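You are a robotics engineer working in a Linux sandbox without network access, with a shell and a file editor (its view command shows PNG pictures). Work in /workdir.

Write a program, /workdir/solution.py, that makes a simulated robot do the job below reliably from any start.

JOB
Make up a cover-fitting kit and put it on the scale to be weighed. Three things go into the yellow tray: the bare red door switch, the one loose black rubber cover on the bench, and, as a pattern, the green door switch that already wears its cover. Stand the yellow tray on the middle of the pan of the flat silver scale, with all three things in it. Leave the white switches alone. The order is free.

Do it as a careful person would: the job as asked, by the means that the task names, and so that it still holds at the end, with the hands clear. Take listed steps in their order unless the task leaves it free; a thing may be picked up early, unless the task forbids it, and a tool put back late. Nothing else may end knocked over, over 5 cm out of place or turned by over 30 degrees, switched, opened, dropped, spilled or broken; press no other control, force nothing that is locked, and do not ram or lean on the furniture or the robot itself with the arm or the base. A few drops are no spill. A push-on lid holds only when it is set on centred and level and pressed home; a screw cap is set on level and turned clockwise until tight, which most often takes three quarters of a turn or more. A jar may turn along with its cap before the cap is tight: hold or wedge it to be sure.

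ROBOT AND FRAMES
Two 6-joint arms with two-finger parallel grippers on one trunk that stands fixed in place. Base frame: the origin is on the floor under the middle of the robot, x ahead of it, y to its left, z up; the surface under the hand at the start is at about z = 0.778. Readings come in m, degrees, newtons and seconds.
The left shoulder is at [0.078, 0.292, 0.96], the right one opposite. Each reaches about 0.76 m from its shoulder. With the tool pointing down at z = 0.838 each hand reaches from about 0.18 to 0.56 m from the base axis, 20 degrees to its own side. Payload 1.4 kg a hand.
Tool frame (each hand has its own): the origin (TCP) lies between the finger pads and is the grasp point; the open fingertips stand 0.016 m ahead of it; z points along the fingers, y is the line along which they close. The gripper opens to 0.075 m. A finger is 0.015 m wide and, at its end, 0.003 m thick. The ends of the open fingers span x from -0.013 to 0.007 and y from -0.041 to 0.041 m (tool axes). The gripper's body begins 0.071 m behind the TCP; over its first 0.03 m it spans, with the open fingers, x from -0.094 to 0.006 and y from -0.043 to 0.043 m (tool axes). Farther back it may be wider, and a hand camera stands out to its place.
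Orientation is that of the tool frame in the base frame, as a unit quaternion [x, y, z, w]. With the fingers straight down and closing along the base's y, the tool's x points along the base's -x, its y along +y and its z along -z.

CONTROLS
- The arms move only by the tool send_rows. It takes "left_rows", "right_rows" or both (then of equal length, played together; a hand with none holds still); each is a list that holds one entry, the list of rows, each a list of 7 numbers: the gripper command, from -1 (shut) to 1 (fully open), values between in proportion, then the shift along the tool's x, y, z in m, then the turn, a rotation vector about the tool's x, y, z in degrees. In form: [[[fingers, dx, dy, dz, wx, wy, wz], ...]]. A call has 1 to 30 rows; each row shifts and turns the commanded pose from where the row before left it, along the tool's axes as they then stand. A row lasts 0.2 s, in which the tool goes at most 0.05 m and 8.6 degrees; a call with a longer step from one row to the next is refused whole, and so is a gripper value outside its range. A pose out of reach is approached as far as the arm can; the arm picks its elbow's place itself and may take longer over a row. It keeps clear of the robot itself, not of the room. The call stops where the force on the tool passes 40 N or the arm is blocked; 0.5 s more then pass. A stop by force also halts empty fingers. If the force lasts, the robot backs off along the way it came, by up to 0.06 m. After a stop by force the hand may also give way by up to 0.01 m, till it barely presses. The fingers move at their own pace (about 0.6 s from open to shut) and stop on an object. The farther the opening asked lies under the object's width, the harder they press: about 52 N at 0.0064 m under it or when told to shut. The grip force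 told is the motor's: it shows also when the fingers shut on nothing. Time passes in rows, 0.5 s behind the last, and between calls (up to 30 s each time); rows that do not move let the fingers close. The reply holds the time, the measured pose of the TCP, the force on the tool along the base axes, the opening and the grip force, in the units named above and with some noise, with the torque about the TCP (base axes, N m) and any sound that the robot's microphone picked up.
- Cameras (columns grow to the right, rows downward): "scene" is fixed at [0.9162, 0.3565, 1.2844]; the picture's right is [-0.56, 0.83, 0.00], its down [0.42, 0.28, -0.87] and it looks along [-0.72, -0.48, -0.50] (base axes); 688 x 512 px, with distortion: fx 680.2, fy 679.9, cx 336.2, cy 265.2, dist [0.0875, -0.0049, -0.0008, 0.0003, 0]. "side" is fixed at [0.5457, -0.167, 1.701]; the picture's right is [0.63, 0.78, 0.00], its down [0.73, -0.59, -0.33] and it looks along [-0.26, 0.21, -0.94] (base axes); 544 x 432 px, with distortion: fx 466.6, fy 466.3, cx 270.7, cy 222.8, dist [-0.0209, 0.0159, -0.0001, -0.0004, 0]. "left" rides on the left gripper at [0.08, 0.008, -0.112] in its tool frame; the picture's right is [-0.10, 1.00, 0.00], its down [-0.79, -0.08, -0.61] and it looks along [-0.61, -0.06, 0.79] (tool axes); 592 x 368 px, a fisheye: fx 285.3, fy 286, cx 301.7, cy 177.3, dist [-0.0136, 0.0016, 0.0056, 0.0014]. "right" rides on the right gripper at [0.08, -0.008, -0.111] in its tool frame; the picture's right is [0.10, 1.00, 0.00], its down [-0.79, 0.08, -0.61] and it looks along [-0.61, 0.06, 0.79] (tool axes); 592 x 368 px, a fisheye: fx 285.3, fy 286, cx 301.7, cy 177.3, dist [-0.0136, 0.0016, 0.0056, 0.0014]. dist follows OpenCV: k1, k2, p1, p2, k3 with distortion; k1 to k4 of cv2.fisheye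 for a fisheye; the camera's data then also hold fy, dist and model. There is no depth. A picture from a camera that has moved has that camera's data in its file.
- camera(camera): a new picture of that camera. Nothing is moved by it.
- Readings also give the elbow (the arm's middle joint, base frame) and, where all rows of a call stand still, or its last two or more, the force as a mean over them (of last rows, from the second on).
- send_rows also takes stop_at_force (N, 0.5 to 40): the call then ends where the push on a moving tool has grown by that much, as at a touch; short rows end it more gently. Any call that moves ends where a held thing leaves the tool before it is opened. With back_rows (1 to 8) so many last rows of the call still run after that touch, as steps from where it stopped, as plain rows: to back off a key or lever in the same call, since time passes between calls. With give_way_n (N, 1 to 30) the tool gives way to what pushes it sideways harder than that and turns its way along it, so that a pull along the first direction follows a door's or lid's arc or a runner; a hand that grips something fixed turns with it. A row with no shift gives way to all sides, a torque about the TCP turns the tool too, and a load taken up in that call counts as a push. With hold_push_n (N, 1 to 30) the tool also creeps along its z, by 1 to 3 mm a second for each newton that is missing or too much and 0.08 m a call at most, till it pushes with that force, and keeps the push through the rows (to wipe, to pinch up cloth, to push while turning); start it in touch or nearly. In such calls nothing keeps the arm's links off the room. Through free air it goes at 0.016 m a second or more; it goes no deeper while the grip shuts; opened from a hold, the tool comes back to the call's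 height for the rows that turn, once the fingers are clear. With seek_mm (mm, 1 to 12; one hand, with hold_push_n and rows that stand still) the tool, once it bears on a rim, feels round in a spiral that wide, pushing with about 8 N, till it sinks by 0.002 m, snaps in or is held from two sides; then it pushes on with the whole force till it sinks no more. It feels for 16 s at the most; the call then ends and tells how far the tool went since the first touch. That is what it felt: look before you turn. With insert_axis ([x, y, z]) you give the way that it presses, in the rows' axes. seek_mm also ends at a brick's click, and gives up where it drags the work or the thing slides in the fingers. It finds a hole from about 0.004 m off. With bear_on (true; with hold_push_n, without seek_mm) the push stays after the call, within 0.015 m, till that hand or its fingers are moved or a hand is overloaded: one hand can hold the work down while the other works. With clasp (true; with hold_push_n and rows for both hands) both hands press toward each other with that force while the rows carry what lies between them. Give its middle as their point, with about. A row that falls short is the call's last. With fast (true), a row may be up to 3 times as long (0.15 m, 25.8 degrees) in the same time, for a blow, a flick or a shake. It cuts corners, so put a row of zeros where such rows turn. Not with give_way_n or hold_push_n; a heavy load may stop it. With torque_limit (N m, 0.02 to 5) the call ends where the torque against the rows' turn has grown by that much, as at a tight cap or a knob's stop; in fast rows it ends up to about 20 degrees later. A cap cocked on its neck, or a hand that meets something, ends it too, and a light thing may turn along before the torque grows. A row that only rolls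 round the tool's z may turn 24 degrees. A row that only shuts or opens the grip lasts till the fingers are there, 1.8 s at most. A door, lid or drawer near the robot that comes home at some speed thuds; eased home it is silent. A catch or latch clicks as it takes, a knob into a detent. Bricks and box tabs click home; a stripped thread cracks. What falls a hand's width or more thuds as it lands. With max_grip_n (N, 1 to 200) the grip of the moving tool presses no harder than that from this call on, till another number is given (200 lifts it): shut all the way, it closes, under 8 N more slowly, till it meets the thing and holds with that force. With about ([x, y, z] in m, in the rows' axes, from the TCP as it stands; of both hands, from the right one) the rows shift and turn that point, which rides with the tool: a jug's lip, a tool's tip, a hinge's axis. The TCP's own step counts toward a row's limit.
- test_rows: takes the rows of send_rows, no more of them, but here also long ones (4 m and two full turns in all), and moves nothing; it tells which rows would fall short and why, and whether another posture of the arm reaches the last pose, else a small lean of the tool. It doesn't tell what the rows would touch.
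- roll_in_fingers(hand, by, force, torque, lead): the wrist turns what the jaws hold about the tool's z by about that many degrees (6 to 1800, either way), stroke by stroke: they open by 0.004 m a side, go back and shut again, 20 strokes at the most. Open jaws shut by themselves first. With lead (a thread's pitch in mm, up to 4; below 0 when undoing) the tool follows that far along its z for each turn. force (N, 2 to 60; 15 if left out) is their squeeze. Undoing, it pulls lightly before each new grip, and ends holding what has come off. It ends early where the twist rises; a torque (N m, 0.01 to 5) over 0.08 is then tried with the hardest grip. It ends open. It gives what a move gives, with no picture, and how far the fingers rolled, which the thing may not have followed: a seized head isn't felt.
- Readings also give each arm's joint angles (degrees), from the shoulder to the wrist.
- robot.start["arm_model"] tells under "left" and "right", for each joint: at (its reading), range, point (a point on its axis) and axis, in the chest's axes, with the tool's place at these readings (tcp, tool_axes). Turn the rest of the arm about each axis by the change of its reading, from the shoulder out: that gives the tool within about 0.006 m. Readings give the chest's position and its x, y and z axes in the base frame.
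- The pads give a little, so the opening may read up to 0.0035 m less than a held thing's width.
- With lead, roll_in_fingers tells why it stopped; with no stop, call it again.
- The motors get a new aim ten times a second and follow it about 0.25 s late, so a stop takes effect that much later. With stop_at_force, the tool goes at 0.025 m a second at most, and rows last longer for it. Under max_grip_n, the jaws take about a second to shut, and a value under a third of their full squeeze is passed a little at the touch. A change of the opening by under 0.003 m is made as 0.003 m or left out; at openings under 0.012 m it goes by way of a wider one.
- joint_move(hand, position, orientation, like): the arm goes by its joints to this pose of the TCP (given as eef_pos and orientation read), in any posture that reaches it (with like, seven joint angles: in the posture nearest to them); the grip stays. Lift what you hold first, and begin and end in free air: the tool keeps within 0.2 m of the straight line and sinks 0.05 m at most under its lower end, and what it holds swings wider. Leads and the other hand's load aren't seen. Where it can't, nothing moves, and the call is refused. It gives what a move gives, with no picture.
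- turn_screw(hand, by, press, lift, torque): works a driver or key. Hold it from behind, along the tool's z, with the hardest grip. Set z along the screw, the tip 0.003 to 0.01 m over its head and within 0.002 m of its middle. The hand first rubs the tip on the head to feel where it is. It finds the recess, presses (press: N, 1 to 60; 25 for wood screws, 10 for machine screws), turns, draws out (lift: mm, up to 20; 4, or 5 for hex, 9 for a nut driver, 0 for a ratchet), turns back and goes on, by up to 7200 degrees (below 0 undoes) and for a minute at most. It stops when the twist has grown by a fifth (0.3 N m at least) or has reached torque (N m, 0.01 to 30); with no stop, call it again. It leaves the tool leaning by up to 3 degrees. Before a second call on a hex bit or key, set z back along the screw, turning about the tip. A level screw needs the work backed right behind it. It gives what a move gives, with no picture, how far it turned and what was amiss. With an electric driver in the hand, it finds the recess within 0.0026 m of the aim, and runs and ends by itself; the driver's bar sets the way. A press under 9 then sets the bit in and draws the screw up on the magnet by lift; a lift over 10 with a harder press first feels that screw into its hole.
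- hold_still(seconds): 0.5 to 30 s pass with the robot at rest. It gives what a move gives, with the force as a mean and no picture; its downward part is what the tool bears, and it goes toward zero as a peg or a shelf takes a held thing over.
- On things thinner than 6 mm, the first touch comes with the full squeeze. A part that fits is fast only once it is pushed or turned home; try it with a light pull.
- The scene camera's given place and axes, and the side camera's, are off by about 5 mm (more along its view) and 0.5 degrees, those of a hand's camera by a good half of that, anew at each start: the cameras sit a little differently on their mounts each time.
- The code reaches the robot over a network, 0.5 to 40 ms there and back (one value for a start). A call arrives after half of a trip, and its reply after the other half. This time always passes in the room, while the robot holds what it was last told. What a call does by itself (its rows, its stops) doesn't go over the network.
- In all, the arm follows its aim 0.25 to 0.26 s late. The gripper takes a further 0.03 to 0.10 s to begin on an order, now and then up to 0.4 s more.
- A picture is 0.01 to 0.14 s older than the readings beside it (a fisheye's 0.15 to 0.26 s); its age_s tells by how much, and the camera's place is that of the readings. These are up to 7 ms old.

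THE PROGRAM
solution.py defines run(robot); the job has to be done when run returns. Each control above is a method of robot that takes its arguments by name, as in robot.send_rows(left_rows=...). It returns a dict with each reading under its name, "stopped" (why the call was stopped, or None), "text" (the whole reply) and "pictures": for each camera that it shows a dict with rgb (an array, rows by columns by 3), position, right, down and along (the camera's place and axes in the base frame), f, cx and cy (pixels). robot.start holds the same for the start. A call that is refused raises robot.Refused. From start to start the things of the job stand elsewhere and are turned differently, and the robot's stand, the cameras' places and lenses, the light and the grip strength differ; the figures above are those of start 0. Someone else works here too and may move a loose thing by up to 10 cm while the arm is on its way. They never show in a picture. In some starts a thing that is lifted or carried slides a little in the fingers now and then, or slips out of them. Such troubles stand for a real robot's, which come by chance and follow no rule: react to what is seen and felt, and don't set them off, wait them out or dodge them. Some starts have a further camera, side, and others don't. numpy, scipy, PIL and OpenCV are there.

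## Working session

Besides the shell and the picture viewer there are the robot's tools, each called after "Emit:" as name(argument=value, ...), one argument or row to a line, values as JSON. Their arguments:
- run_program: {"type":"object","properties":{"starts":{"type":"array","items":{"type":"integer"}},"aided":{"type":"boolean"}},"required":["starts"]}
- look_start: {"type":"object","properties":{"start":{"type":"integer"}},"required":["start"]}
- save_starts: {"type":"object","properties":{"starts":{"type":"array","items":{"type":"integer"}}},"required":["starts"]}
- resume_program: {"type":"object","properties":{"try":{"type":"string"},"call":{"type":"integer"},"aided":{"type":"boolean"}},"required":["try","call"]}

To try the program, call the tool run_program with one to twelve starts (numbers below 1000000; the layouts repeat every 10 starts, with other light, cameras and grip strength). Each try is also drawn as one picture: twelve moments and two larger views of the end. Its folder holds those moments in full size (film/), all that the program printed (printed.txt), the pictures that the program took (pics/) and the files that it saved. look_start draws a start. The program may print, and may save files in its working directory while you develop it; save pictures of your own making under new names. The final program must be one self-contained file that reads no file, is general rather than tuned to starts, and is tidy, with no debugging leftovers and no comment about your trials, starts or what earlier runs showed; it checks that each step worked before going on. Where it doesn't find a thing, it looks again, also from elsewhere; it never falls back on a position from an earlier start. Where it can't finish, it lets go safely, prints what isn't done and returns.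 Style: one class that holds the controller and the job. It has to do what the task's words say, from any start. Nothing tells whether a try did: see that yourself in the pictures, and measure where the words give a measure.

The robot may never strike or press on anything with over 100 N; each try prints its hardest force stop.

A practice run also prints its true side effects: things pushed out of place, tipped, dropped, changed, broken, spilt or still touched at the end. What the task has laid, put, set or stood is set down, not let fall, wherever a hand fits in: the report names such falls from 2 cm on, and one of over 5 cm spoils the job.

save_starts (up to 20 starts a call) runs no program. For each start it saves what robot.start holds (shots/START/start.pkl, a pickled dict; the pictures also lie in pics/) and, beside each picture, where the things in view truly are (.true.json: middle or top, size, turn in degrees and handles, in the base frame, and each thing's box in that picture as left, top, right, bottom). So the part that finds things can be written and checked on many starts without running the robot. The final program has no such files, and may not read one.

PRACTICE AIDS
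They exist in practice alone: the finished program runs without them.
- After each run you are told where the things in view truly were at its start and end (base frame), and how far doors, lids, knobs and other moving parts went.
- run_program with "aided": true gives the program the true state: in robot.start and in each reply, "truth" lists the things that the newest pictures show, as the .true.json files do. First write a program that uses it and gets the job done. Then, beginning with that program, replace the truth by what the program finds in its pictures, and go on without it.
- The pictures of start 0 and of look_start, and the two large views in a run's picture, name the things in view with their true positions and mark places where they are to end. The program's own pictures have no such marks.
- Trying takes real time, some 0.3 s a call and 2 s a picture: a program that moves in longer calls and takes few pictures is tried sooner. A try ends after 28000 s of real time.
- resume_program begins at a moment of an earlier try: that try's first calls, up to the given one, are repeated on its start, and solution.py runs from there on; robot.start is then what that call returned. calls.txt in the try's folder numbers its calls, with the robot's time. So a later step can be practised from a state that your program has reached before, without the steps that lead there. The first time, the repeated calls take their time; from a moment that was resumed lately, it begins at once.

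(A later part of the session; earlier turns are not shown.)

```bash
            found.append((match, pose))
        match, pose = max(found, key=lambda fit: fit[0], default=(0, None))
        return pose if match > 0.55 else None
E
cd /workdir; cat > off.py <<'E'
import sys,time,pickle,types,os
import numpy as np,cv2
np.set_printoptions(precision=3,suppress=True,linewidth=200)
def core():
    src=''.join(open('/workdir/src/'+f).read() for f in sorted(os.listdir('/workdir/src')) if f[0] in 'abcd' and f.endswith('.py'))
    m=types.ModuleType('core');open('/workdir/v/core.py','w').write(src);exec(compile(src,'/workdir/v/core.py','exec'),m.__dict__);return m
K=core()
def job(run):
    D=pickle.load(open(f'/workdir/runs/{run}/log.pkl','rb'))
    j=K.KitJob(types.SimpleNamespace(start=D['start']));return j,D
def view(j,l):
    j.reading=l['last'];h=l['cam']
    v=types.SimpleNamespace(hand=h,picture=l['pic'],angles=j.joints(h),read=j.read_pose(h),opening=l['last'][h+'_opening'],truth=l.get('truth'),tag=l.get('tag'))
    return j.develop(v)
NAMES={'green switch':'green master switch','red switch':'red master switch','rubber cover':'new rubber cover'}
def tr(v,name):
    for t in v.truth or []:
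        if t['name']==name: return t
E
cat > t1.py <<'E'
from off import *
for s in map(int,sys.argv[1:]):
    j,D=job(f'003_start{s}')
    L=[l for l in D['log'] if l['cam'] in K.SIDES]
    V=[view(j,l) for l in L[:8]+L[26:34]]
    t=time.time();ok=j.calibrate(V);print('==',s,ok,round(time.time()-t,1),j.bench)
    for h in K.SIDES:
        a=j.arms[h];j.reading=D['start'];m0=j.make_arm(h).mount
        print(h,np.degrees(a.offsets).round(1),((a.mount-m0)[:3,3]*1e3).round(1),a.white)
        x,dq,PS=pickle.load(open(f'v/fit{s}{h}.pkl','rb'))
        E=[]
        for l,(R,c) in zip([l for l in L if l['cam']==h],PS):
            v=view(j,l);E.append(np.r_[(v.camera[:3,3]-c)*1e3,np.degrees(K.turn_vector(v.camera[:3,:3]@R.T))])
        print('   vs ref mean',np.mean(E,0).round(1),'std',np.std(E,0).round(1))
    t=time.time();j.tray=j.fit_tray(V[-4:]);print('tray',j.tray[:3,3],np.degrees(K.heading(j.tray)).round(1),K.lean(j.tray).round(1),j.tray_share(j.tray,V[-4:]),tr(V[-1],'yellow rework tray'),round(time.time()-t,1))
    t=time.time();j.scale=j.find_scale(V);print('scale',j.scale if j.scale is None else (j.scale[:3,3],np.degrees(K.heading(j.scale))),round(time.time()-t,1))
    T={t['name']:t for t in D['start']['truth']}
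    for n,m in K.MODELS.items():
        for pl in j.blobs(V,m.colour):
            t=time.time();p,q=j.fit_thing(m,V,pl)
            if p is not None:print('  ',n,pl,p[:3,3],np.degrees(K.heading(p)).round(0),K.lean(p).round(0),round(q,2),j.is_worn(V,p) if n=='rubber cover' else '',round(time.time()-t,1))
        print(n,len(m.rests),'true',T[NAMES[n]]['centre'],T[NAMES[n]]['yaw'])
E
export OMP_NUM_THREADS=1; (python3 t1.py 0 2 > v/o1 2>&1 & python3 t1.py 3 8 > v/o2 2>&1; wait); cat v/o1 v/o2 | tr -s ' '
```

```text
== 0 True 3.1 0.778
left [-0.9 1. 1. -1.3 -0.3 2.1] [-2.9 -3.9 1.9] [165. 163. 149.]
 vs ref mean [ 3. 0.4 -8.9 0. 0.3 0.5] std [1.7 1.3 0.9 0.1 0.1 0.1]
right [-0.3 1.3 -0. -1.5 -0.9 -1.1] [-2.3 3.6 5.4] [173. 169. 158.]
 vs ref mean [ 5.5 3.5 -3.6 -0.4 0.5 0.3] std [0.9 1.1 1.2 0.2 0.1 0.1]
tray [0.45 0.135 0.768] 88.0 1.5 0.8901960784313725 {'name': 'yellow rework tray', 'centre': [0.447, 0.13, 0.8], 'size': [0.17, 0.12, 0.045], 'yaw': -93.0, 'tilt': 0, 'foot_top_z': [0.778, 0.823]} 0.1
scale (array([ 0.421, -0.128, 0.778]), np.float64(1.2697943661623807)) 0.9
 green switch [0.346 0.098 0.786] [0.339 0.087 0.788] -86.0 83.0 0.61 1.1
green switch 6 true [0.341, 0.086, 0.789] -90.0
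 rubber cover [0.728 0.294 0.786] [0.73 0.291 0.786] 22.0 23.0 0.51 False 0.6
 rubber cover [0.668 0.356 0.786] [0.667 0.35 0.786] 52.0 28.0 0.35 False 0.6
 rubber cover [0.63 0.386 0.786] [0.631 0.389 0.786] 51.0 23.0 0.51 False 0.6
 rubber cover [0.606 0.144 0.786] [0.61 0.147 0.786] 86.0 0.0 0.74 False 0.7
 rubber cover [0.564 0.152 0.786] [0.566 0.154 0.786] 88.0 0.0 0.72 False 0.7
 rubber cover [0.326 0.088 0.786] [0.322 0.085 0.789] -92.0 81.0 0.61 True 0.8
 rubber cover [ 0.314 -0.396 0.786] [ 0.299 -0.432 0.8 ] -57.0 63.0 0.6 False 0.6
 rubber cover [ 0.334 -0.396 0.786] [ 0.316 -0.429 0.8 ] -55.0 63.0 0.6 False 0.6
 rubber cover [ 0.292 -0.396 0.786] [ 0.293 -0.426 0.8 ] -92.0 63.0 0.58 False 0.6
 rubber cover [0.272 0.058 0.786] [0.27 0.06 0.786] 112.0 0.0 0.66 False 0.6
rubber cover 7 true [0.268, 0.062, 0.786] 112.0
 red switch [0.572 0.058 0.786] [0.572 0.059 0.8 ] -11.0 88.0 0.39 1.2
red switch 7 true [0.572, 0.046, 0.788] -90.0
== 2 True 3.2 0.778
left [ 1.2 0.7 0.1 0.9 0.4 -7. ] [ 4.3 -5.1 2. ] [169. 170. 158.]
 vs ref mean [-8.3 -2. 1.2 0.1 0.6 -0.9] std [1.8 1.6 0.6 0.1 0.1 0.1]
right [-0.8 1.2 -0.2 3.7 0.5 -0.9] [-1.3 2.7 1.8] [203. 193. 180.]
 vs ref mean [-6.7 -2.8 -1.3 0.2 1.1 -0.7] std [1.6 1.5 2.1 0.2 0.2 0.1]
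tray [0.468 0.082 0.773] 88.7 1.5 0.8709677419354839 {'name': 'yellow rework tray', 'centre': [0.476, 0.086, 0.8], 'size': [0.17, 0.12, 0.045], 'yaw': -90.0, 'tilt': 0, 'foot_top_z': [0.778, 0.823]} 0.1
scale (array([ 0.458, -0.137, 0.778]), np.float64(-0.011015957399842605)) 0.8
 green switch [0.386 0.094 0.786] [0.378 0.083 0.788] -89.0 83.0 0.64 1.1
green switch 6 true [0.391, 0.086, 0.789] -90.0
 rubber cover [0.682 0.382 0.786] [0.684 0.369 0.8 ] -70.0 63.0 0.54 False 0.6
 rubber cover [0.688 0.392 0.786] [0.693 0.387 0.789] 31.0 81.0 0.55 False 0.6
 rubber cover [0.676 0.37 0.786] [0.684 0.369 0.8 ] -71.0 63.0 0.54 False 0.6
 rubber cover [0.652 0.136 0.786] [0.624 0.141 0.786] 162.0 23.0 0.61 False 0.7
 rubber cover [0.624 0.414 0.786] [0.618 0.416 0.786] 49.0 23.0 0.28 False 0.6
 rubber cover [0.608 0.144 0.786] [0.614 0.147 0.786] 92.0 0.0 0.7 False 0.7
 rubber cover [0.366 0.086 0.786] [0.362 0.083 0.789] -94.0 81.0 0.71 True 0.8
 rubber cover [0.326 0.068 0.786] [0.326 0.069 0.786] -104.0 0.0 0.74 False 0.7
 rubber cover [ 0.298 -0.396 0.786] [ 0.29 -0.486 0.803] 103.0 90.0 0.56 False 0.6
 rubber cover [ 0.306 -0.4 0.786] [ 0.292 -0.479 0.803] -72.0 90.0 0.59 False 0.6
 rubber cover [ 0.286 -0.392 0.786] [ 0.297 -0.396 0.8 ] 60.0 63.0 0.41 False 0.6
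 rubber cover [ 0.252 -0.414 0.786] [ 0.274 -0.411 0.803] 74.0 90.0 0.53 False 0.6
rubber cover 7 true [0.336, 0.07, 0.786] -104.0
 red switch [0.614 0.05 0.786] [0.611 0.048 0.8 ] -12.0 88.0 0.44 1.2
 red switch [0.598 0.048 0.786] [0.611 0.049 0.8 ] -11.0 88.0 0.44 1.2
red switch 7 true [0.622, 0.046, 0.788] -90.0
== 3 True 4.4 0.778
left [-0.6 -0. 0.1 -1.7 -0.2 -0.6] [ 1.8 -3. 1.8] [194. 187. 162.]
 vs ref mean [ 5.2 2.8 -0. -0.3 -0.7 0.5] std [1.2 1.5 1.1 0.2 0.2 0.2]
right [-0.4 0.2 -0. -2.1 -1.7 -5.2] [-2.1 4.7 3.5] [190. 188. 168.]
 vs ref mean [ 4.4 0.2 -1.8 0.2 -1. 0.4] std [1. 0.6 1.1 0.1 0.2 0.1]
tray [0.468 0.081 0.778] 93.9 0.5 0.952054794520548 {'name': 'yellow rework tray', 'centre': [0.46, 0.078, 0.802], 'size': [0.17, 0.12, 0.045], 'yaw': 93.0, 'tilt': 1, 'foot_top_z': [0.778, 0.825]} 0.1
scale (array([ 0.434, -0.136, 0.778]), np.float64(0.5712900742104464)) 0.9
 green switch [0.352 0.1 0.786] [0.347 0.088 0.788] -89.0 83.0 0.74 1.0
green switch 6 true [0.341, 0.086, 0.789] -90.0
 rubber cover [0.648 0.4 0.786] [0.647 0.403 0.786] 50.0 28.0 0.48 False 0.6
 rubber cover [0.624 0.148 0.786] [0.619 0.145 0.786] -66.0 23.0 0.77 False 0.7
 rubber cover [0.578 0.158 0.786] [0.57 0.153 0.789] -90.0 81.0 0.79 True 0.8
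 rubber cover [0.332 0.09 0.786] [0.331 0.088 0.789] -92.0 81.0 0.75 True 0.8
 rubber cover [ 0.324 -0.404 0.786] [ 0.309 -0.439 0.803] -73.0 90.0 0.59 False 0.6
 rubber cover [ 0.336 -0.406 0.786] [ 0.325 -0.469 0.803] -69.0 90.0 0.65 False 0.6
 rubber cover [ 0.314 -0.402 0.786] [ 0.3 -0.44 0.803] -72.0 90.0 0.6 False 0.6
 rubber cover [ 0.272 -0.388 0.786] [ 0.271 -0.482 0.803] 107.0 90.0 0.59 False 0.6
 rubber cover [0.27 0.018 0.786] [0.269 0.021 0.786] 98.0 0.0 0.75 False 0.6
rubber cover 7 true [0.261, 0.019, 0.786] 100.0
 red switch [0.586 0.06 0.786] [0.578 0.05 0.787] -94.0 88.0 0.5 1.2
red switch 7 true [0.572, 0.046, 0.788] -90.0
== 8 True 3.2 0.778
left [-4.4 0.4 0.9 5.2 -1.2 0.8] [-4.9 -0.9 4.8] [177. 175. 154.]
 vs ref mean [-5.5 16.3 1.2 -0.1 0.7 3.2] std [6.3 2.2 3.2 0.6 0.7 0.3]
right [ 2.9 0.3 -0.8 -1.3 0.5 2.7] [ 1.6 0.5 -2.6] [207. 201. 177.]
 vs ref mean [-5.6 12.9 4.2 0.3 -0.1 2.7] std [4.5 2.5 1.2 0.3 0.1 0.1]
tray [0.416 0.13 0.783] 93.4 1.5 0.6347517730496454 {'name': 'yellow rework tray', 'centre': [0.43, 0.11, 0.8], 'size': [0.17, 0.12, 0.045], 'yaw': -89.0, 'tilt': 0, 'foot_top_z': [0.778, 0.823]} 0.1
scale (array([ 0.429, -0.117, 0.778]), np.float64(3.1255578257756946)) 0.8
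 green switch [0.332 0.116 0.786] [0.328 0.102 0.788] -85.0 83.0 0.74 1.1
green switch 6 true [0.341, 0.086, 0.789] -90.0
 rubber cover [0.734 0.342 0.786] [0.735 0.336 0.786] 14.0 23.0 0.55 False 0.6
 rubber cover [0.606 0.18 0.786] [0.597 0.177 0.789] -91.0 81.0 0.76 True 0.8
 rubber cover [0.558 0.186 0.786] [0.55 0.181 0.789] -89.0 81.0 0.8 True 0.8
 rubber cover [0.314 0.106 0.786] [0.313 0.101 0.789] -87.0 81.0 0.75 True 0.8
 rubber cover [0.268 0.116 0.786] [0.269 0.12 0.786] 67.0 0.0 0.8 False 0.7
 rubber cover [ 0.172 -0.376 0.786] [ 0.152 -0.332 0.8 ] -105.0 63.0 0.66 False 0.5
 rubber cover [ 0.174 -0.4 0.786] [ 0.158 -0.359 0.8 ] -77.0 63.0 0.65 False 0.5
 rubber cover [ 0.172 -0.346 0.786] [ 0.163 -0.301 0.8 ] -62.0 63.0 0.69 False 0.6
rubber cover 7 true [0.281, 0.106, 0.786] 62.0
 red switch [0.572 0.088 0.786] [0.563 0.077 0.787] -89.0 88.0 0.48 1.2
 red switch [0.554 0.084 0.786] [0.563 0.077 0.787] -88.0 88.0 0.48 1.2
red switch 7 true [0.572, 0.046, 0.788] -90.0
```

```bash
cd /workdir; ls; ls src runs v | head -100; wc -l src/*.py; cat src/a_head.py
```

```text
base.py
base2.py
cal.py
cal2.py
cal3.py
cal4.py
cal5.py
cal6.py
common.py
crops.py
e1.py
fing.py
fing2.py
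kin.py
off.py
pics
runs
shots
solution.py
src
start0
t1.py
v
runs:
002_start0
003_start0
003_start2
003_start3
003_start8

src:
a_head.py
b_arms.py
c_see.py

v:
a.png
b.png
core.py
fit0left.pkl
fit0right.pkl
fit2left.pkl
fit2right.pkl
fit3left.pkl
fit3right.pkl
fit8left.pkl
fit8right.pkl
left0.png
left1.png
o1
o2
prep0left.pkl
prep0right.pkl
prep2left.pkl
prep2right.pkl
prep3left.pkl
prep3right.pkl
prep8left.pkl
prep8right.pkl
right0.png
right1.png
scene0.png
scene1.png
side0.png
side1.png
  310 src/a_head.py
  167 src/b_arms.py
  392 src/c_see.py
  869 total
"""Make up a cover-fitting kit and stand it on the scale.

The arms' readings are some degrees off, so both arms are first calibrated from their own
hand cameras. The tray is then stood on the middle of the pan, and the green switch, the loose
cover and the red switch are set down in it. Each step starts from fresh pictures and is checked
in new ones; whatever was moved or has slipped is found again and fetched again.

Poses are 4x4 matrices in the base frame, lengths are metres.
"""
from itertools import combinations, product
from types import SimpleNamespace

import cv2
import numpy as np
from scipy.optimize import minimize
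from scipy.spatial import ConvexHull
from scipy.spatial.transform import Rotation

SIDES = {"left": 1, "right": -1}
JOINTS = [0, 1, 3, 4, 5, 6]           # the six real joints among the seven that are read
BENCH_HEIGHT = 0.778
FULL_OPENING = 0.075
MIDDLE = np.array([0.44, 0.0])        # of the part of the bench that the arms can reach
AREA = (0.17, 0.75, -0.42, 0.42)      # x and y limits of the search
CELL = 0.002                          # grid of the top views of that area

# The tray's and the scale's frames lie in the middle of their bottoms, x along the longer side.
TRAY = SimpleNamespace(half=np.array([0.085, 0.060]), corner=0.0115, height=0.043, taper=0.002,
                       floor=0.003)
SCALE = SimpleNamespace(half=np.array([0.110, 0.085]), corner=0.02, height=0.018,
                        pan=0.018, button=np.array([-0.086, -0.055]))

# Sections through a finger: tool z, tool x of its back edge, thickness. Its front edge is straight.
FINGER = np.array([[0.016, -0.004, 0.004], [0.0, -0.018, 0.008], [-0.015, -0.031, 0.011],
                   [-0.03, -0.045, 0.017], [-0.045, -0.07, 0.024], [-0.055, -0.094, 0.026],
                   [-0.07, -0.094, 0.026]])
FINGER_FRONT = 0.006
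PAD = np.array([-0.002, 0.0, 0.008])  # the spot between the fingertips that takes a small thing


# ---------------------------------------------------------------------------- geometry

def make_pose(position=(0, 0, 0), rotation=np.eye(3)):
    position, rotation = np.asarray(position, float), np.asarray(rotation, float)
    pose = np.zeros(np.broadcast_shapes(position.shape[:-1], rotation.shape[:-2]) + (4, 4))
    pose[..., :3, :3], pose[..., :3, 3], pose[..., 3, 3] = rotation, position, 1
    return pose


def turn(vector):
    return Rotation.from_rotvec(vector).as_matrix()


def turn_vector(rotation):
    return Rotation.from_matrix(rotation).as_rotvec()


def upright(x, y, z, yaw):
    return make_pose((x, y, z), turn([0, 0, yaw]))


def heading(pose):
    return np.arctan2(pose[1, 0], pose[0, 0])


def lean(pose):
    """Angle in degrees between a pose's z axis and the vertical."""
    return np.degrees(np.arccos(min(1.0, abs(pose[2, 2]))))


def raised(pose, height):
    return make_pose(np.multiply.outer(height, [0, 0, 1])) @ pose


def transform(pose, points):
    return points @ np.swapaxes(pose[..., :3, :3], -1, -2) + pose[..., None, :3, 3]


def tool_rotation(yaw, tilt=0.0, sideways=0.0):
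    """The tool pointing down, turned by yaw, its fingers tilted away from its camera (degrees)."""
    angles = np.stack(np.broadcast_arrays(yaw, np.negative(tilt), sideways), -1)
    return Rotation.from_euler("ZYX", angles, degrees=True).as_matrix() @ np.diag([-1.0, 1, -1])


def pose_gap(a, b):
    """Distance in metres and angle in degrees between poses."""
    step = np.linalg.inv(a) @ b
    return (np.linalg.norm(step[..., :3, 3], axis=-1),
            np.degrees(np.linalg.norm(turn_vector(step[..., :3, :3]), axis=-1)))


def outline_distance(xy, half, corner):
    """Signed distance from a rounded rectangle about the origin, negative inside."""
    d = np.abs(xy) - (half - corner)
    outside = np.hypot(np.maximum(d[..., 0], 0), np.maximum(d[..., 1], 0))
    return outside + np.minimum(np.maximum(d[..., 0], d[..., 1]), 0) - corner


def footprint_distance(points, pose, shape):
    """The same for points of the base frame and the outline of a shape that stands at a pose."""
    local = (points[..., :2] - pose[:2, 3]) @ turn([0, 0, heading(pose)])[:2, :2]
    return outline_distance(local, shape.half, shape.corner)


def hand_points(opening):
    """Points on the fingers, the gripper's body and its camera, in the tool frame."""
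    points = []
    for z in np.r_[np.arange(0.016, -0.05, -0.006), -0.055]:
        back, thick = (np.interp(-z, -FINGER[:, 0], FINGER[:, k]) for k in (1, 2))
        xs = np.linspace(back, FINGER_FRONT, 2 + int((FINGER_FRONT - back) / 0.012))
        points += [(x, side * (opening / 2 + t), z) for x, side, t in product(xs, (-1, 1), (0, thick))]
    points += product(np.linspace(-0.094, 0.006, 5), np.linspace(-0.045, 0.045, 5), [-0.063])
    points += product((0.04, 0.065, 0.1), (-0.022, 0, 0.022), (-0.098, -0.13))
    return np.array(points)


def robust_fit(residuals, start, sigma, scales, weights=1.0):
    """Least squares that ignores residuals far over each of the scales in turn; sigma is the
    uncertainty of the start."""
    x, prior = np.array(start, float), 1 / np.asarray(sigma, float) ** 2
    for scale in scales:
        r = residuals(x)
        jacobian = np.array([residuals(x + 1e-5 * e) - r for e in np.eye(len(x))]) / 1e-5
        weighted = jacobian * (weights / (1 + (r / scale) ** 2))
        x -= np.linalg.solve(weighted @ jacobian.T + np.diag(prior), weighted @ r + prior * (x - start))
    return x


# ---------------------------------------------------------------------------- the small things

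def block(x0, x1, half_width, z0, z1):
    return np.array(list(product((x0, x1), (-half_width, half_width), (z0, z1))))


def ring(x, radius, z):
    a = np.linspace(0, 2 * np.pi, 12, endpoint=False)
    return np.c_[x + radius * np.cos(a), radius * np.sin(a), np.full(12, z)]


def tab(half_length, half_width, z0, z1):
    """A plate that is square at one end and round at the other."""
    end = half_length - half_width
    return np.vstack([block(-half_length, end, half_width, z0, z1),
                      ring(end, half_width, z0), ring(end, half_width, z1)])


def switch_body(colour):
    return [(colour, block(-0.0215, -0.008, 0.008, -0.014, 0.010)),
            (colour, block(-0.008, 0.003, 0.008, -0.008, 0.010))]


def cover_parts(z):
    return [("black", tab(0.025, 0.011, z - 0.008, z - 0.002)),
            ("black", np.vstack([ring(-0.014, 0.0105, z - 0.002), ring(-0.014, 0.0105, z + 0.001),
                                 ring(-0.014, 0.005, z + 0.008)])),
            ("black", np.vstack([ring(-0.014, 0.0048, z + 0.008), ring(-0.014, 0.0048, z + 0.012)]))]


def make_model(colour, parts, balance, grips):
    """parts: (colour, convex points) from low z to high z. balance: the centre of mass.
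    grips: (axis of the model to close along, point to close on, width there, drawback)."""
    points = np.vstack([p for _, p in parts])
    hull, rests = ConvexHull(points), []
    for corners, plane in zip(hull.simplices, hull.equations):
        down = plane[:3]
        shares = np.linalg.solve(np.vstack([np.c_[points[corners].T, down], [1, 1, 1, 0]]),
                                 np.r_[balance, 1])[:3]
        if shares.min() > -0.1 and all(down @ known < np.cos(np.radians(20)) for known in rests):
            rests.append(down)
    rests = [Rotation.align_vectors([0, 0, -1], down)[0].as_matrix() for down in rests]
    centre = np.mean([p.mean(0) for c, p in parts if c == colour], 0)
    return SimpleNamespace(colour=colour, parts=parts, points=points, rests=rests, centre=centre,
                           grips=grips)


MODELS = {
    "green switch": make_model(
        "green", switch_body("green") + cover_parts(0.017), (-0.008, 0, 0.005),
        [(0, (0, 0, 0.010), 0.050, 0), (1, (-0.008, 0, 0.006), 0.022, 0),
         (2, (0.003, 0, 0.004), 0.030, 3)]),
    "rubber cover": make_model(
        "black", cover_parts(0), (-0.003, 0, -0.003),
        [(1, (-0.002, 0, -0.004), 0.022, 0), (0, (0, 0, -0.004), 0.050, 1.5),
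         (2, (0.007, 0, -0.005), 0.014, 0.5)]),
    "red switch": make_model(
        "red", switch_body("red") + [
            (None, tab(0.0225, 0.009, 0.010, 0.012)), ("red", block(-0.0205, 0.002, 0.007, 0.012, 0.014)),
            ("black", np.vstack([ring(-0.014, 0.0025, 0.014), ring(-0.014, 0.0025, 0.025)]))],
        (-0.008, 0, 0.004),
        [(0, (0, 0, 0.009), 0.045, 0), (1, (-0.010, 0, 0.002), 0.018, 0),
         (2, (-0.002, 0, 0.001), 0.030, 3)]),
}


# ---------------------------------------------------------------------------- pictures

def project(picture, camera, points):
    """Pixels of points, seen by a camera at the given pose (x right, y down, z along its view)."""
    local = (points - camera[:3, 3]) @ camera[:3, :3]
    k = np.r_[picture.get("dist", []), np.zeros(5)]
    radius = np.maximum(np.hypot(local[..., 0], local[..., 1]), 1e-9)
    angle = np.arctan2(radius, local[..., 2])
    if picture.get("model") == "fisheye":
        bent = angle * np.polyval(np.r_[k[3::-1], 1], np.minimum(angle, 1.5) ** 2)
    else:
        bent = np.tan(np.minimum(angle, 1.2))
        bent = bent * np.polyval([k[4], k[1], k[0], 1], np.minimum(bent, 1) ** 2)
    focal = [picture["f"], picture.get("fy", picture["f"])]
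    return local[..., :2] * (bent / radius)[..., None] * focal + [picture["cx"], picture["cy"]]


def pixel_rays(picture, pixels):
    """Unit rays of pixels in the camera's frame."""
    angles = np.linspace(1e-6, 1.4 if picture.get("model") == "fisheye" else 1.15, 400)
    table = project(picture, np.eye(4), np.c_[np.sin(angles), 0 * angles, np.cos(angles)])
    xy = (pixels - [picture["cx"], picture["cy"]]) / [picture["f"], picture.get("fy", picture["f"])]
    radius = np.maximum(np.hypot(*xy.T), 1e-9)
    angle = np.interp(radius, (table[:, 0] - picture["cx"]) / picture["f"], angles)
    return np.c_[xy * (np.sin(angle) / radius)[:, None], np.cos(angle)]


def sample(image, pixels):
    return cv2.remap(image, pixels.astype(np.float32), None, cv2.INTER_LINEAR)


def ramp(value, low, high):
    return np.clip((value - low) / (high - low), 0, 1).astype(np.float32)


def area_grid():
    xs, ys = np.arange(AREA[0], AREA[1], CELL), np.arange(AREA[2], AREA[3], CELL)
    return np.stack(np.meshgrid(xs, ys, [0.0], indexing="ij"), -1)[:, :, 0]


def colour_maps(rgb, white):
    """How surely each pixel has each of the colours that matter; white is the bench's colour."""
    image = cv2.GaussianBlur(rgb.astype(np.float32), (0, 0), 0.6) / np.float32(white)
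    r, g, b = cv2.split(image)
    high, low = np.maximum(np.maximum(r, g), b), np.minimum(np.minimum(r, g), b)
    red = ramp((r - np.maximum(g, b)) / (r + 0.06), 0.30, 0.46) * ramp(r, 0.15, 0.22)
    green = ramp((g - np.maximum(r, b)) / (g + 0.06), 0.10, 0.22) * ramp(g, 0.15, 0.22)
    return {"red": red, "green": green,
            "black": ramp(high, 0.50, 0.32) * ramp(high - low, 0.22, 0.13) * (1 - red) * (1 - green),
            "pale": ramp(low, 0.45, 0.6) * ramp((high - low) / (high + 0.01), 0.28, 0.16),
            "yellow": ((g > 0.55 * r) & (g < 1.05 * r) & (r > 0.2) & (b < 0.26 * (r + g))).astype(np.float32),
            "yellowness": (r + g) / 2 - b, "light": high}


def clear_pixels(picture, mount, opening, margin):
    """Mask of the pixels that show the room, not the camera's own hand or the lens's rim."""
    hidden = np.zeros(picture["rgb"].shape[:2], np.uint8)
    solids = [np.array(list(product((-0.094, -0.04, 0.008), np.linspace(-0.045, 0.045, 7), (-0.061, -0.11))))]
    for side, k in product((-1, 1), range(len(FINGER) - 1)):
        solids.append(np.array([(x, side * (opening / 2 + t), z) for z, back, thick in FINGER[k:k + 2]
                                for x in (back, FINGER_FRONT) for t in (0, thick)]))
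    for solid in solids:
        cv2.fillConvexPoly(hidden, cv2.convexHull(np.int32(np.round(project(picture, mount, solid)))), 1)
    hidden = cv2.dilate(hidden, cv2.getStructuringElement(cv2.MORPH_ELLIPSE, (2 * margin + 1,) * 2))
    rows, columns = np.indices(hidden.shape)
    hidden[np.hypot(columns - picture["cx"], rows - picture["cy"]) > 0.5 * hidden.shape[1]] = 1
    hidden[:2], hidden[-2:], hidden[:, :2], hidden[:, -2:] = 1, 1, 1, 1
    return (1 - hidden).astype(np.float32)


def tray_edge_rays(view):
    """Rays along the outline of the tray, wherever nothing hides it."""
    count, labels, stats, _ = cv2.connectedComponentsWithStats(np.uint8(view.colours["yellow"] * view.clear))
    areas = stats[1:, cv2.CC_STAT_AREA]
    if count < 2:
        return np.zeros((0, 3))
    rows, columns = np.nonzero(np.isin(labels, 1 + np.flatnonzero(areas > 150)))
    hits = view.camera[:3, :3] @ pixel_rays(view.picture, np.c_[columns, rows].astype(float)).T
    reach = (BENCH_HEIGHT + 0.03 - view.camera[2, 3]) / np.minimum(hits[2], -1e-3)
    x, y = view.camera[:2, 3:] + hits[:2] * reach
    near = (x > AREA[0]) & (x < AREA[1]) & (y > AREA[2]) & (y < AREA[3])
    mask = np.zeros(labels.shape, np.uint8)
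    mask[rows[near], columns[near]] = 1
    if mask.sum() < 800:
        return np.zeros((0, 3))
    cv2.fillConvexPoly(hull := np.zeros_like(mask), cv2.convexHull(cv2.findNonZero(mask)), 1)
    edge = np.vstack(cv2.findContours(mask, cv2.RETR_EXTERNAL, cv2.CHAIN_APPROX_NONE)[0])[::4, 0]
    edge = edge[cv2.distanceTransform(hull, cv2.DIST_L2, 3)[edge[:, 1], edge[:, 0]] < 15]
    soft = cv2.GaussianBlur(mask.astype(np.float32), (0, 0), 2)
    outward = -np.stack(np.gradient(soft)[::-1], -1)[edge[:, 1], edge[:, 0]]
    outward /= np.linalg.norm(outward, axis=1, keepdims=True) + 1e-9
    steps = np.arange(-3, 4.01, 0.25)
    across = edge[:, None] + outward[:, None] * steps[:, None]
    profile = sample(view.colours["yellowness"], across)
    inner, outer = profile[:, :4].mean(1, keepdims=True), profile[:, -4:].mean(1, keepdims=True)
    good = ((sample(view.clear, across).min(1) > 0.99) & (sample(view.colours["black"], across)[:, -1] < 0.5)
            & (inner - outer > 0.12)[:, 0])
    share = np.clip((profile - outer) / np.maximum(inner - outer, 1e-3), 0, 1)[:, 2:-4]
    offset = steps[2] + 0.25 * (share.sum(1, keepdims=True) - 0.5)
    return pixel_rays(view.picture, (edge + outward * offset)[good])


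def wall_distances(tray, origins, rays, low=0.0):
    """How far outside the tray's wall rays pass, at several heights up to its rim, and how far
    from their origins that is."""
    origins, rays = (origins - tray[:3, 3]) @ tray[:3, :3], rays @ tray[:3, :3]
    heights = np.linspace(low, TRAY.height, 7)
    reach = (heights - origins[..., 2:]) / np.minimum(rays[..., 2:], -0.05)
    xy = origins[..., None, :2] + rays[..., None, :2] * reach[..., None]
    return outline_distance(xy, TRAY.half, TRAY.corner) + TRAY.taper * (1 - heights / TRAY.height), reach


def tray_misfit(tray, origins, rays):
    """Angles in milliradians by which rays miss the outline of a tray at this pose."""
    distances, reach = wall_distances(tray, origins, rays)
    return 1000 * (distances / np.maximum(reach, 0.02)).min(-1)
```

```bash
cd /workdir; cat src/b_arms.py
```

```text
class KitJob:
    """The two arms with their cameras, what they have seen, and the job."""

    def __init__(self, robot):
        self.robot = robot
        self.reading = robot.start
        self.arms = {hand: self.make_arm(hand) for hand in SIDES}
        self.bench = BENCH_HEIGHT
        self.scale = None         # poses, as last seen
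        self.tray = None
        self.things = {}
        self.clutter = []         # places of other things that the hands must miss
        self.active = None        # the hand that is out over the bench

    # ------------------------------------------------------------------------ kinematics

    def make_arm(self, hand):
        model, chest = self.reading["arm_model"][hand], np.array(self.reading["chest position"])
        axes = np.array(model["axis"])[JOINTS]
        axes /= np.linalg.norm(axes, axis=1, keepdims=True)
        points = np.array(model["point"])[JOINTS] + chest
        twists = np.zeros((6, 4, 4))
        twists[:, :3, :3] = np.cross(np.eye(3), axes[:, None])
        twists[:, :3, 3] = np.cross(points, axes)
        low, high = np.radians(np.array(model["range"])[JOINTS] + [3, -3]).T
        low[2] = np.radians(30)   # keeps the elbow from stretching straight
        picture = self.reading["pictures"][hand]
        camera = make_pose(picture["position"], Rotation.from_matrix(
            np.array([picture["right"], picture["down"], picture["along"]]).T).as_matrix())
        tool = make_pose(np.array(model["tcp"]) + chest,
                         Rotation.from_matrix(np.array(model["tool_axes"]).T).as_matrix())
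        return SimpleNamespace(axes=axes, points=points, twists=twists, tool=tool, low=low, high=high,
                               zero=np.radians(np.array(model["at"])[JOINTS]), offsets=np.zeros(6),
                               mount=np.linalg.inv(self.read_pose(hand)) @ camera,
                               white=np.full(3, 200.0), opening=FULL_OPENING)

    def forward(self, hand, angles):
        """The tool's pose at these joint angles, and its Jacobian."""
        arm, angles = self.arms[hand], np.asarray(angles)
        pose, axes, points = np.broadcast_to(np.eye(4), angles.shape[:-1] + (4, 4)), [], []
        for k, twist in enumerate(arm.twists):
            axes.append(pose[..., :3, :3] @ arm.axes[k])
            points.append(pose[..., :3, :3] @ arm.points[k] + pose[..., :3, 3])
            angle = (angles[..., k] - arm.zero[k])[..., None, None]
            pose = pose @ (np.eye(4) + np.sin(angle) * twist + (1 - np.cos(angle)) * (twist @ twist))
        pose, axes, points = pose @ arm.tool, np.stack(axes, -2), np.stack(points, -2)
        jacobian = np.concatenate([np.cross(axes, pose[..., None, :3, 3] - points), axes], -1)
        return pose, np.swapaxes(jacobian, -1, -2)

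    def inverse(self, hand, poses, seeds=None):
        """Joint readings that truly bring the tool to each pose, and whether they do."""
        arm, poses = self.arms[hand], np.reshape(poses, (-1, 4, 4))
        angles = np.tile(np.radians([25.0, 45, 80, 50, 90, 0]), (len(poses), 1)) if seeds is None else seeds
        weight = np.array([1, 1, 1, 0.2, 0.2, 0.2])
        for _ in range(30):
            reached, jacobian = self.forward(hand, angles + arm.offsets)
            error = weight * np.c_[poses[:, :3, 3] - reached[:, :3, 3],
                                   turn_vector(poses[:, :3, :3] @ np.swapaxes(reached[:, :3, :3], 1, 2))]
            if np.abs(error).max() < 2e-5:
                break
            jacobian = jacobian * weight[:, None]
            back = np.swapaxes(jacobian, 1, 2)
            step = (back @ np.linalg.solve(jacobian @ back + 5e-5 * np.eye(6), error[..., None]))[..., 0]
            step /= np.maximum(1, np.abs(step).max(1, keepdims=True) / 0.4)
            angles = np.clip(angles + step, arm.low, arm.high)
        return angles, np.abs(error).max(1) < 5e-4

    def joints(self, hand):
        return np.radians(np.array(self.reading[f"{hand}_joint angles"])[JOINTS])

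    def read_pose(self, hand):
        return make_pose(self.reading[f"{hand}_eef_pos"],
                         Rotation.from_quat(self.reading[f"{hand}_orientation"]).as_matrix())

    def true_pose(self, hand, angles, read, offsets):
        """The tool's pose, corrected for the joints' offsets."""
        return (self.forward(hand, angles + offsets)[0] @ np.linalg.inv(self.forward(hand, angles)[0])
                @ read)

    def pose(self, hand):
        return self.true_pose(hand, self.joints(hand), self.read_pose(hand), self.arms[hand].offsets)

    # ------------------------------------------------------------------------ moving

    def send(self, hand, steps, **options):
        """Plays steps of the tool (shift and turn); tells whether they ran to their end."""
        grip = float(np.clip(2 * self.arms[hand].opening / FULL_OPENING - 1, -1, 1))
        rows = [[grip, *map(float, step)] for step in steps]
        for first in range(0, len(rows), 30):
            self.reading = self.robot.send_rows(**{f"{hand}_rows": [rows[first:first + 30]]}, **options)
            if self.reading["stopped"]:
                return False
        return True

    def grip(self, hand, opening, **options):
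        """Sets the fingers and gives the opening at which they came to rest."""
        self.arms[hand].opening = opening
        self.send(hand, np.zeros((4, 6)), **options)
        return self.reading[f"{hand}_opening"]

    def way(self, hand, goal, count, straight):
        """Read poses that lead to the goal, by a straight line or by turning the joints evenly
        without sagging on the way."""
        arm, start, now = self.arms[hand], self.pose(hand), self.joints(hand)
        end, reachable = self.inverse(hand, goal, now[None] if straight else None)
        shares = np.linspace(0, 1, count + 1)[1:, None]
        angles = now + shares * (end - now)
        if straight:
            swing = turn_vector(start[:3, :3].T @ goal[:3, :3])
            line = make_pose(start[:3, 3] + shares * (goal[:3, 3] - start[:3, 3]),
                             start[:3, :3] @ turn(shares * swing))
        else:
            line = self.forward(hand, angles + arm.offsets)[0]
            level = start[2, 3] + shares[:, 0] * (goal[2, 3] - start[2, 3])
            line = raised(line, np.maximum(level - line[:, 2, 3], 0))
        angles = self.inverse(hand, line, angles)[0]
        if not reachable[0] and pose_gap(self.forward(hand, angles[-1] + arm.offsets)[0], goal)[0] > 0.01:
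            raise RuntimeError(f"the {hand} hand cannot reach where it has to go")
        return np.concatenate([self.read_pose(hand)[None], self.forward(hand, angles)[0]])

    def move(self, hand, goal, straight=True, stride=0.025, **options):
        """One pass toward the goal; tells whether nothing stopped it."""
        poses = self.way(hand, goal, 8, straight)
        lengths, angles = pose_gap(poses[:-1], poses[1:])
        count = max(1, int(np.ceil(8 * max(lengths.max() / stride, angles.max() / 6.5))))
        poses = self.way(hand, goal, count, straight)
        steps = np.linalg.inv(poses[:-1]) @ poses[1:]
        steps = np.c_[steps[:, :3, 3], np.degrees(turn_vector(steps[:, :3, :3]))]
        return self.send(hand, np.vstack([steps, np.zeros(6)]), **options)

    def go(self, hand, goal, tolerance=0.012, straight=True, stride=0.025):
        """Moves to the goal and makes up for what the soft joints leave over."""
        for attempt in range(6):
            if not self.move(hand, goal, straight or attempt > 0, stride):
                raise RuntimeError(f"the {hand} hand was stopped: {self.reading['stopped']}")
            distance, angle = pose_gap(self.pose(hand), goal)
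            if distance < tolerance and angle < 400 * tolerance + 0.3:
                return
            if attempt and distance > 0.02:
                break
        if distance > max(0.008, tolerance):
            raise RuntimeError(f"the {hand} hand did not get where it was sent")

    def rise(self, hand, clearance=0.1):
        """Draws the hand up until its fingertips are this far over the bench."""
        pose = self.pose(hand)
        height = self.bench + clearance + FINGER[0, 0] - pose[2, 3]
        if height < 0.01:
            return
        inward = self.arms[hand].points[0] - pose[:3, 3]
        inward = inward * [1, 1, 0] / np.hypot(*inward[:2])
        goals = make_pose(np.outer(np.arange(0, 0.12, 0.01), inward)) @ raised(pose, height)
        reachable = self.inverse(hand, goals, np.tile(self.joints(hand), (len(goals), 1)))[1]
        self.move(hand, goals[np.argmax(reachable)])

    def park(self, hand):
        self.rise(hand)
        self.go(hand, make_pose((0.25, 0.36 * SIDES[hand], self.bench + 0.21), tool_rotation(0)),
                tolerance=0.03, straight=False, stride=0.04)

    def use(self, hand):
        """Gives this hand the bench to itself."""
        if self.active != hand:
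            self.park("left" if hand == "right" else "right")
            self.active = hand
```

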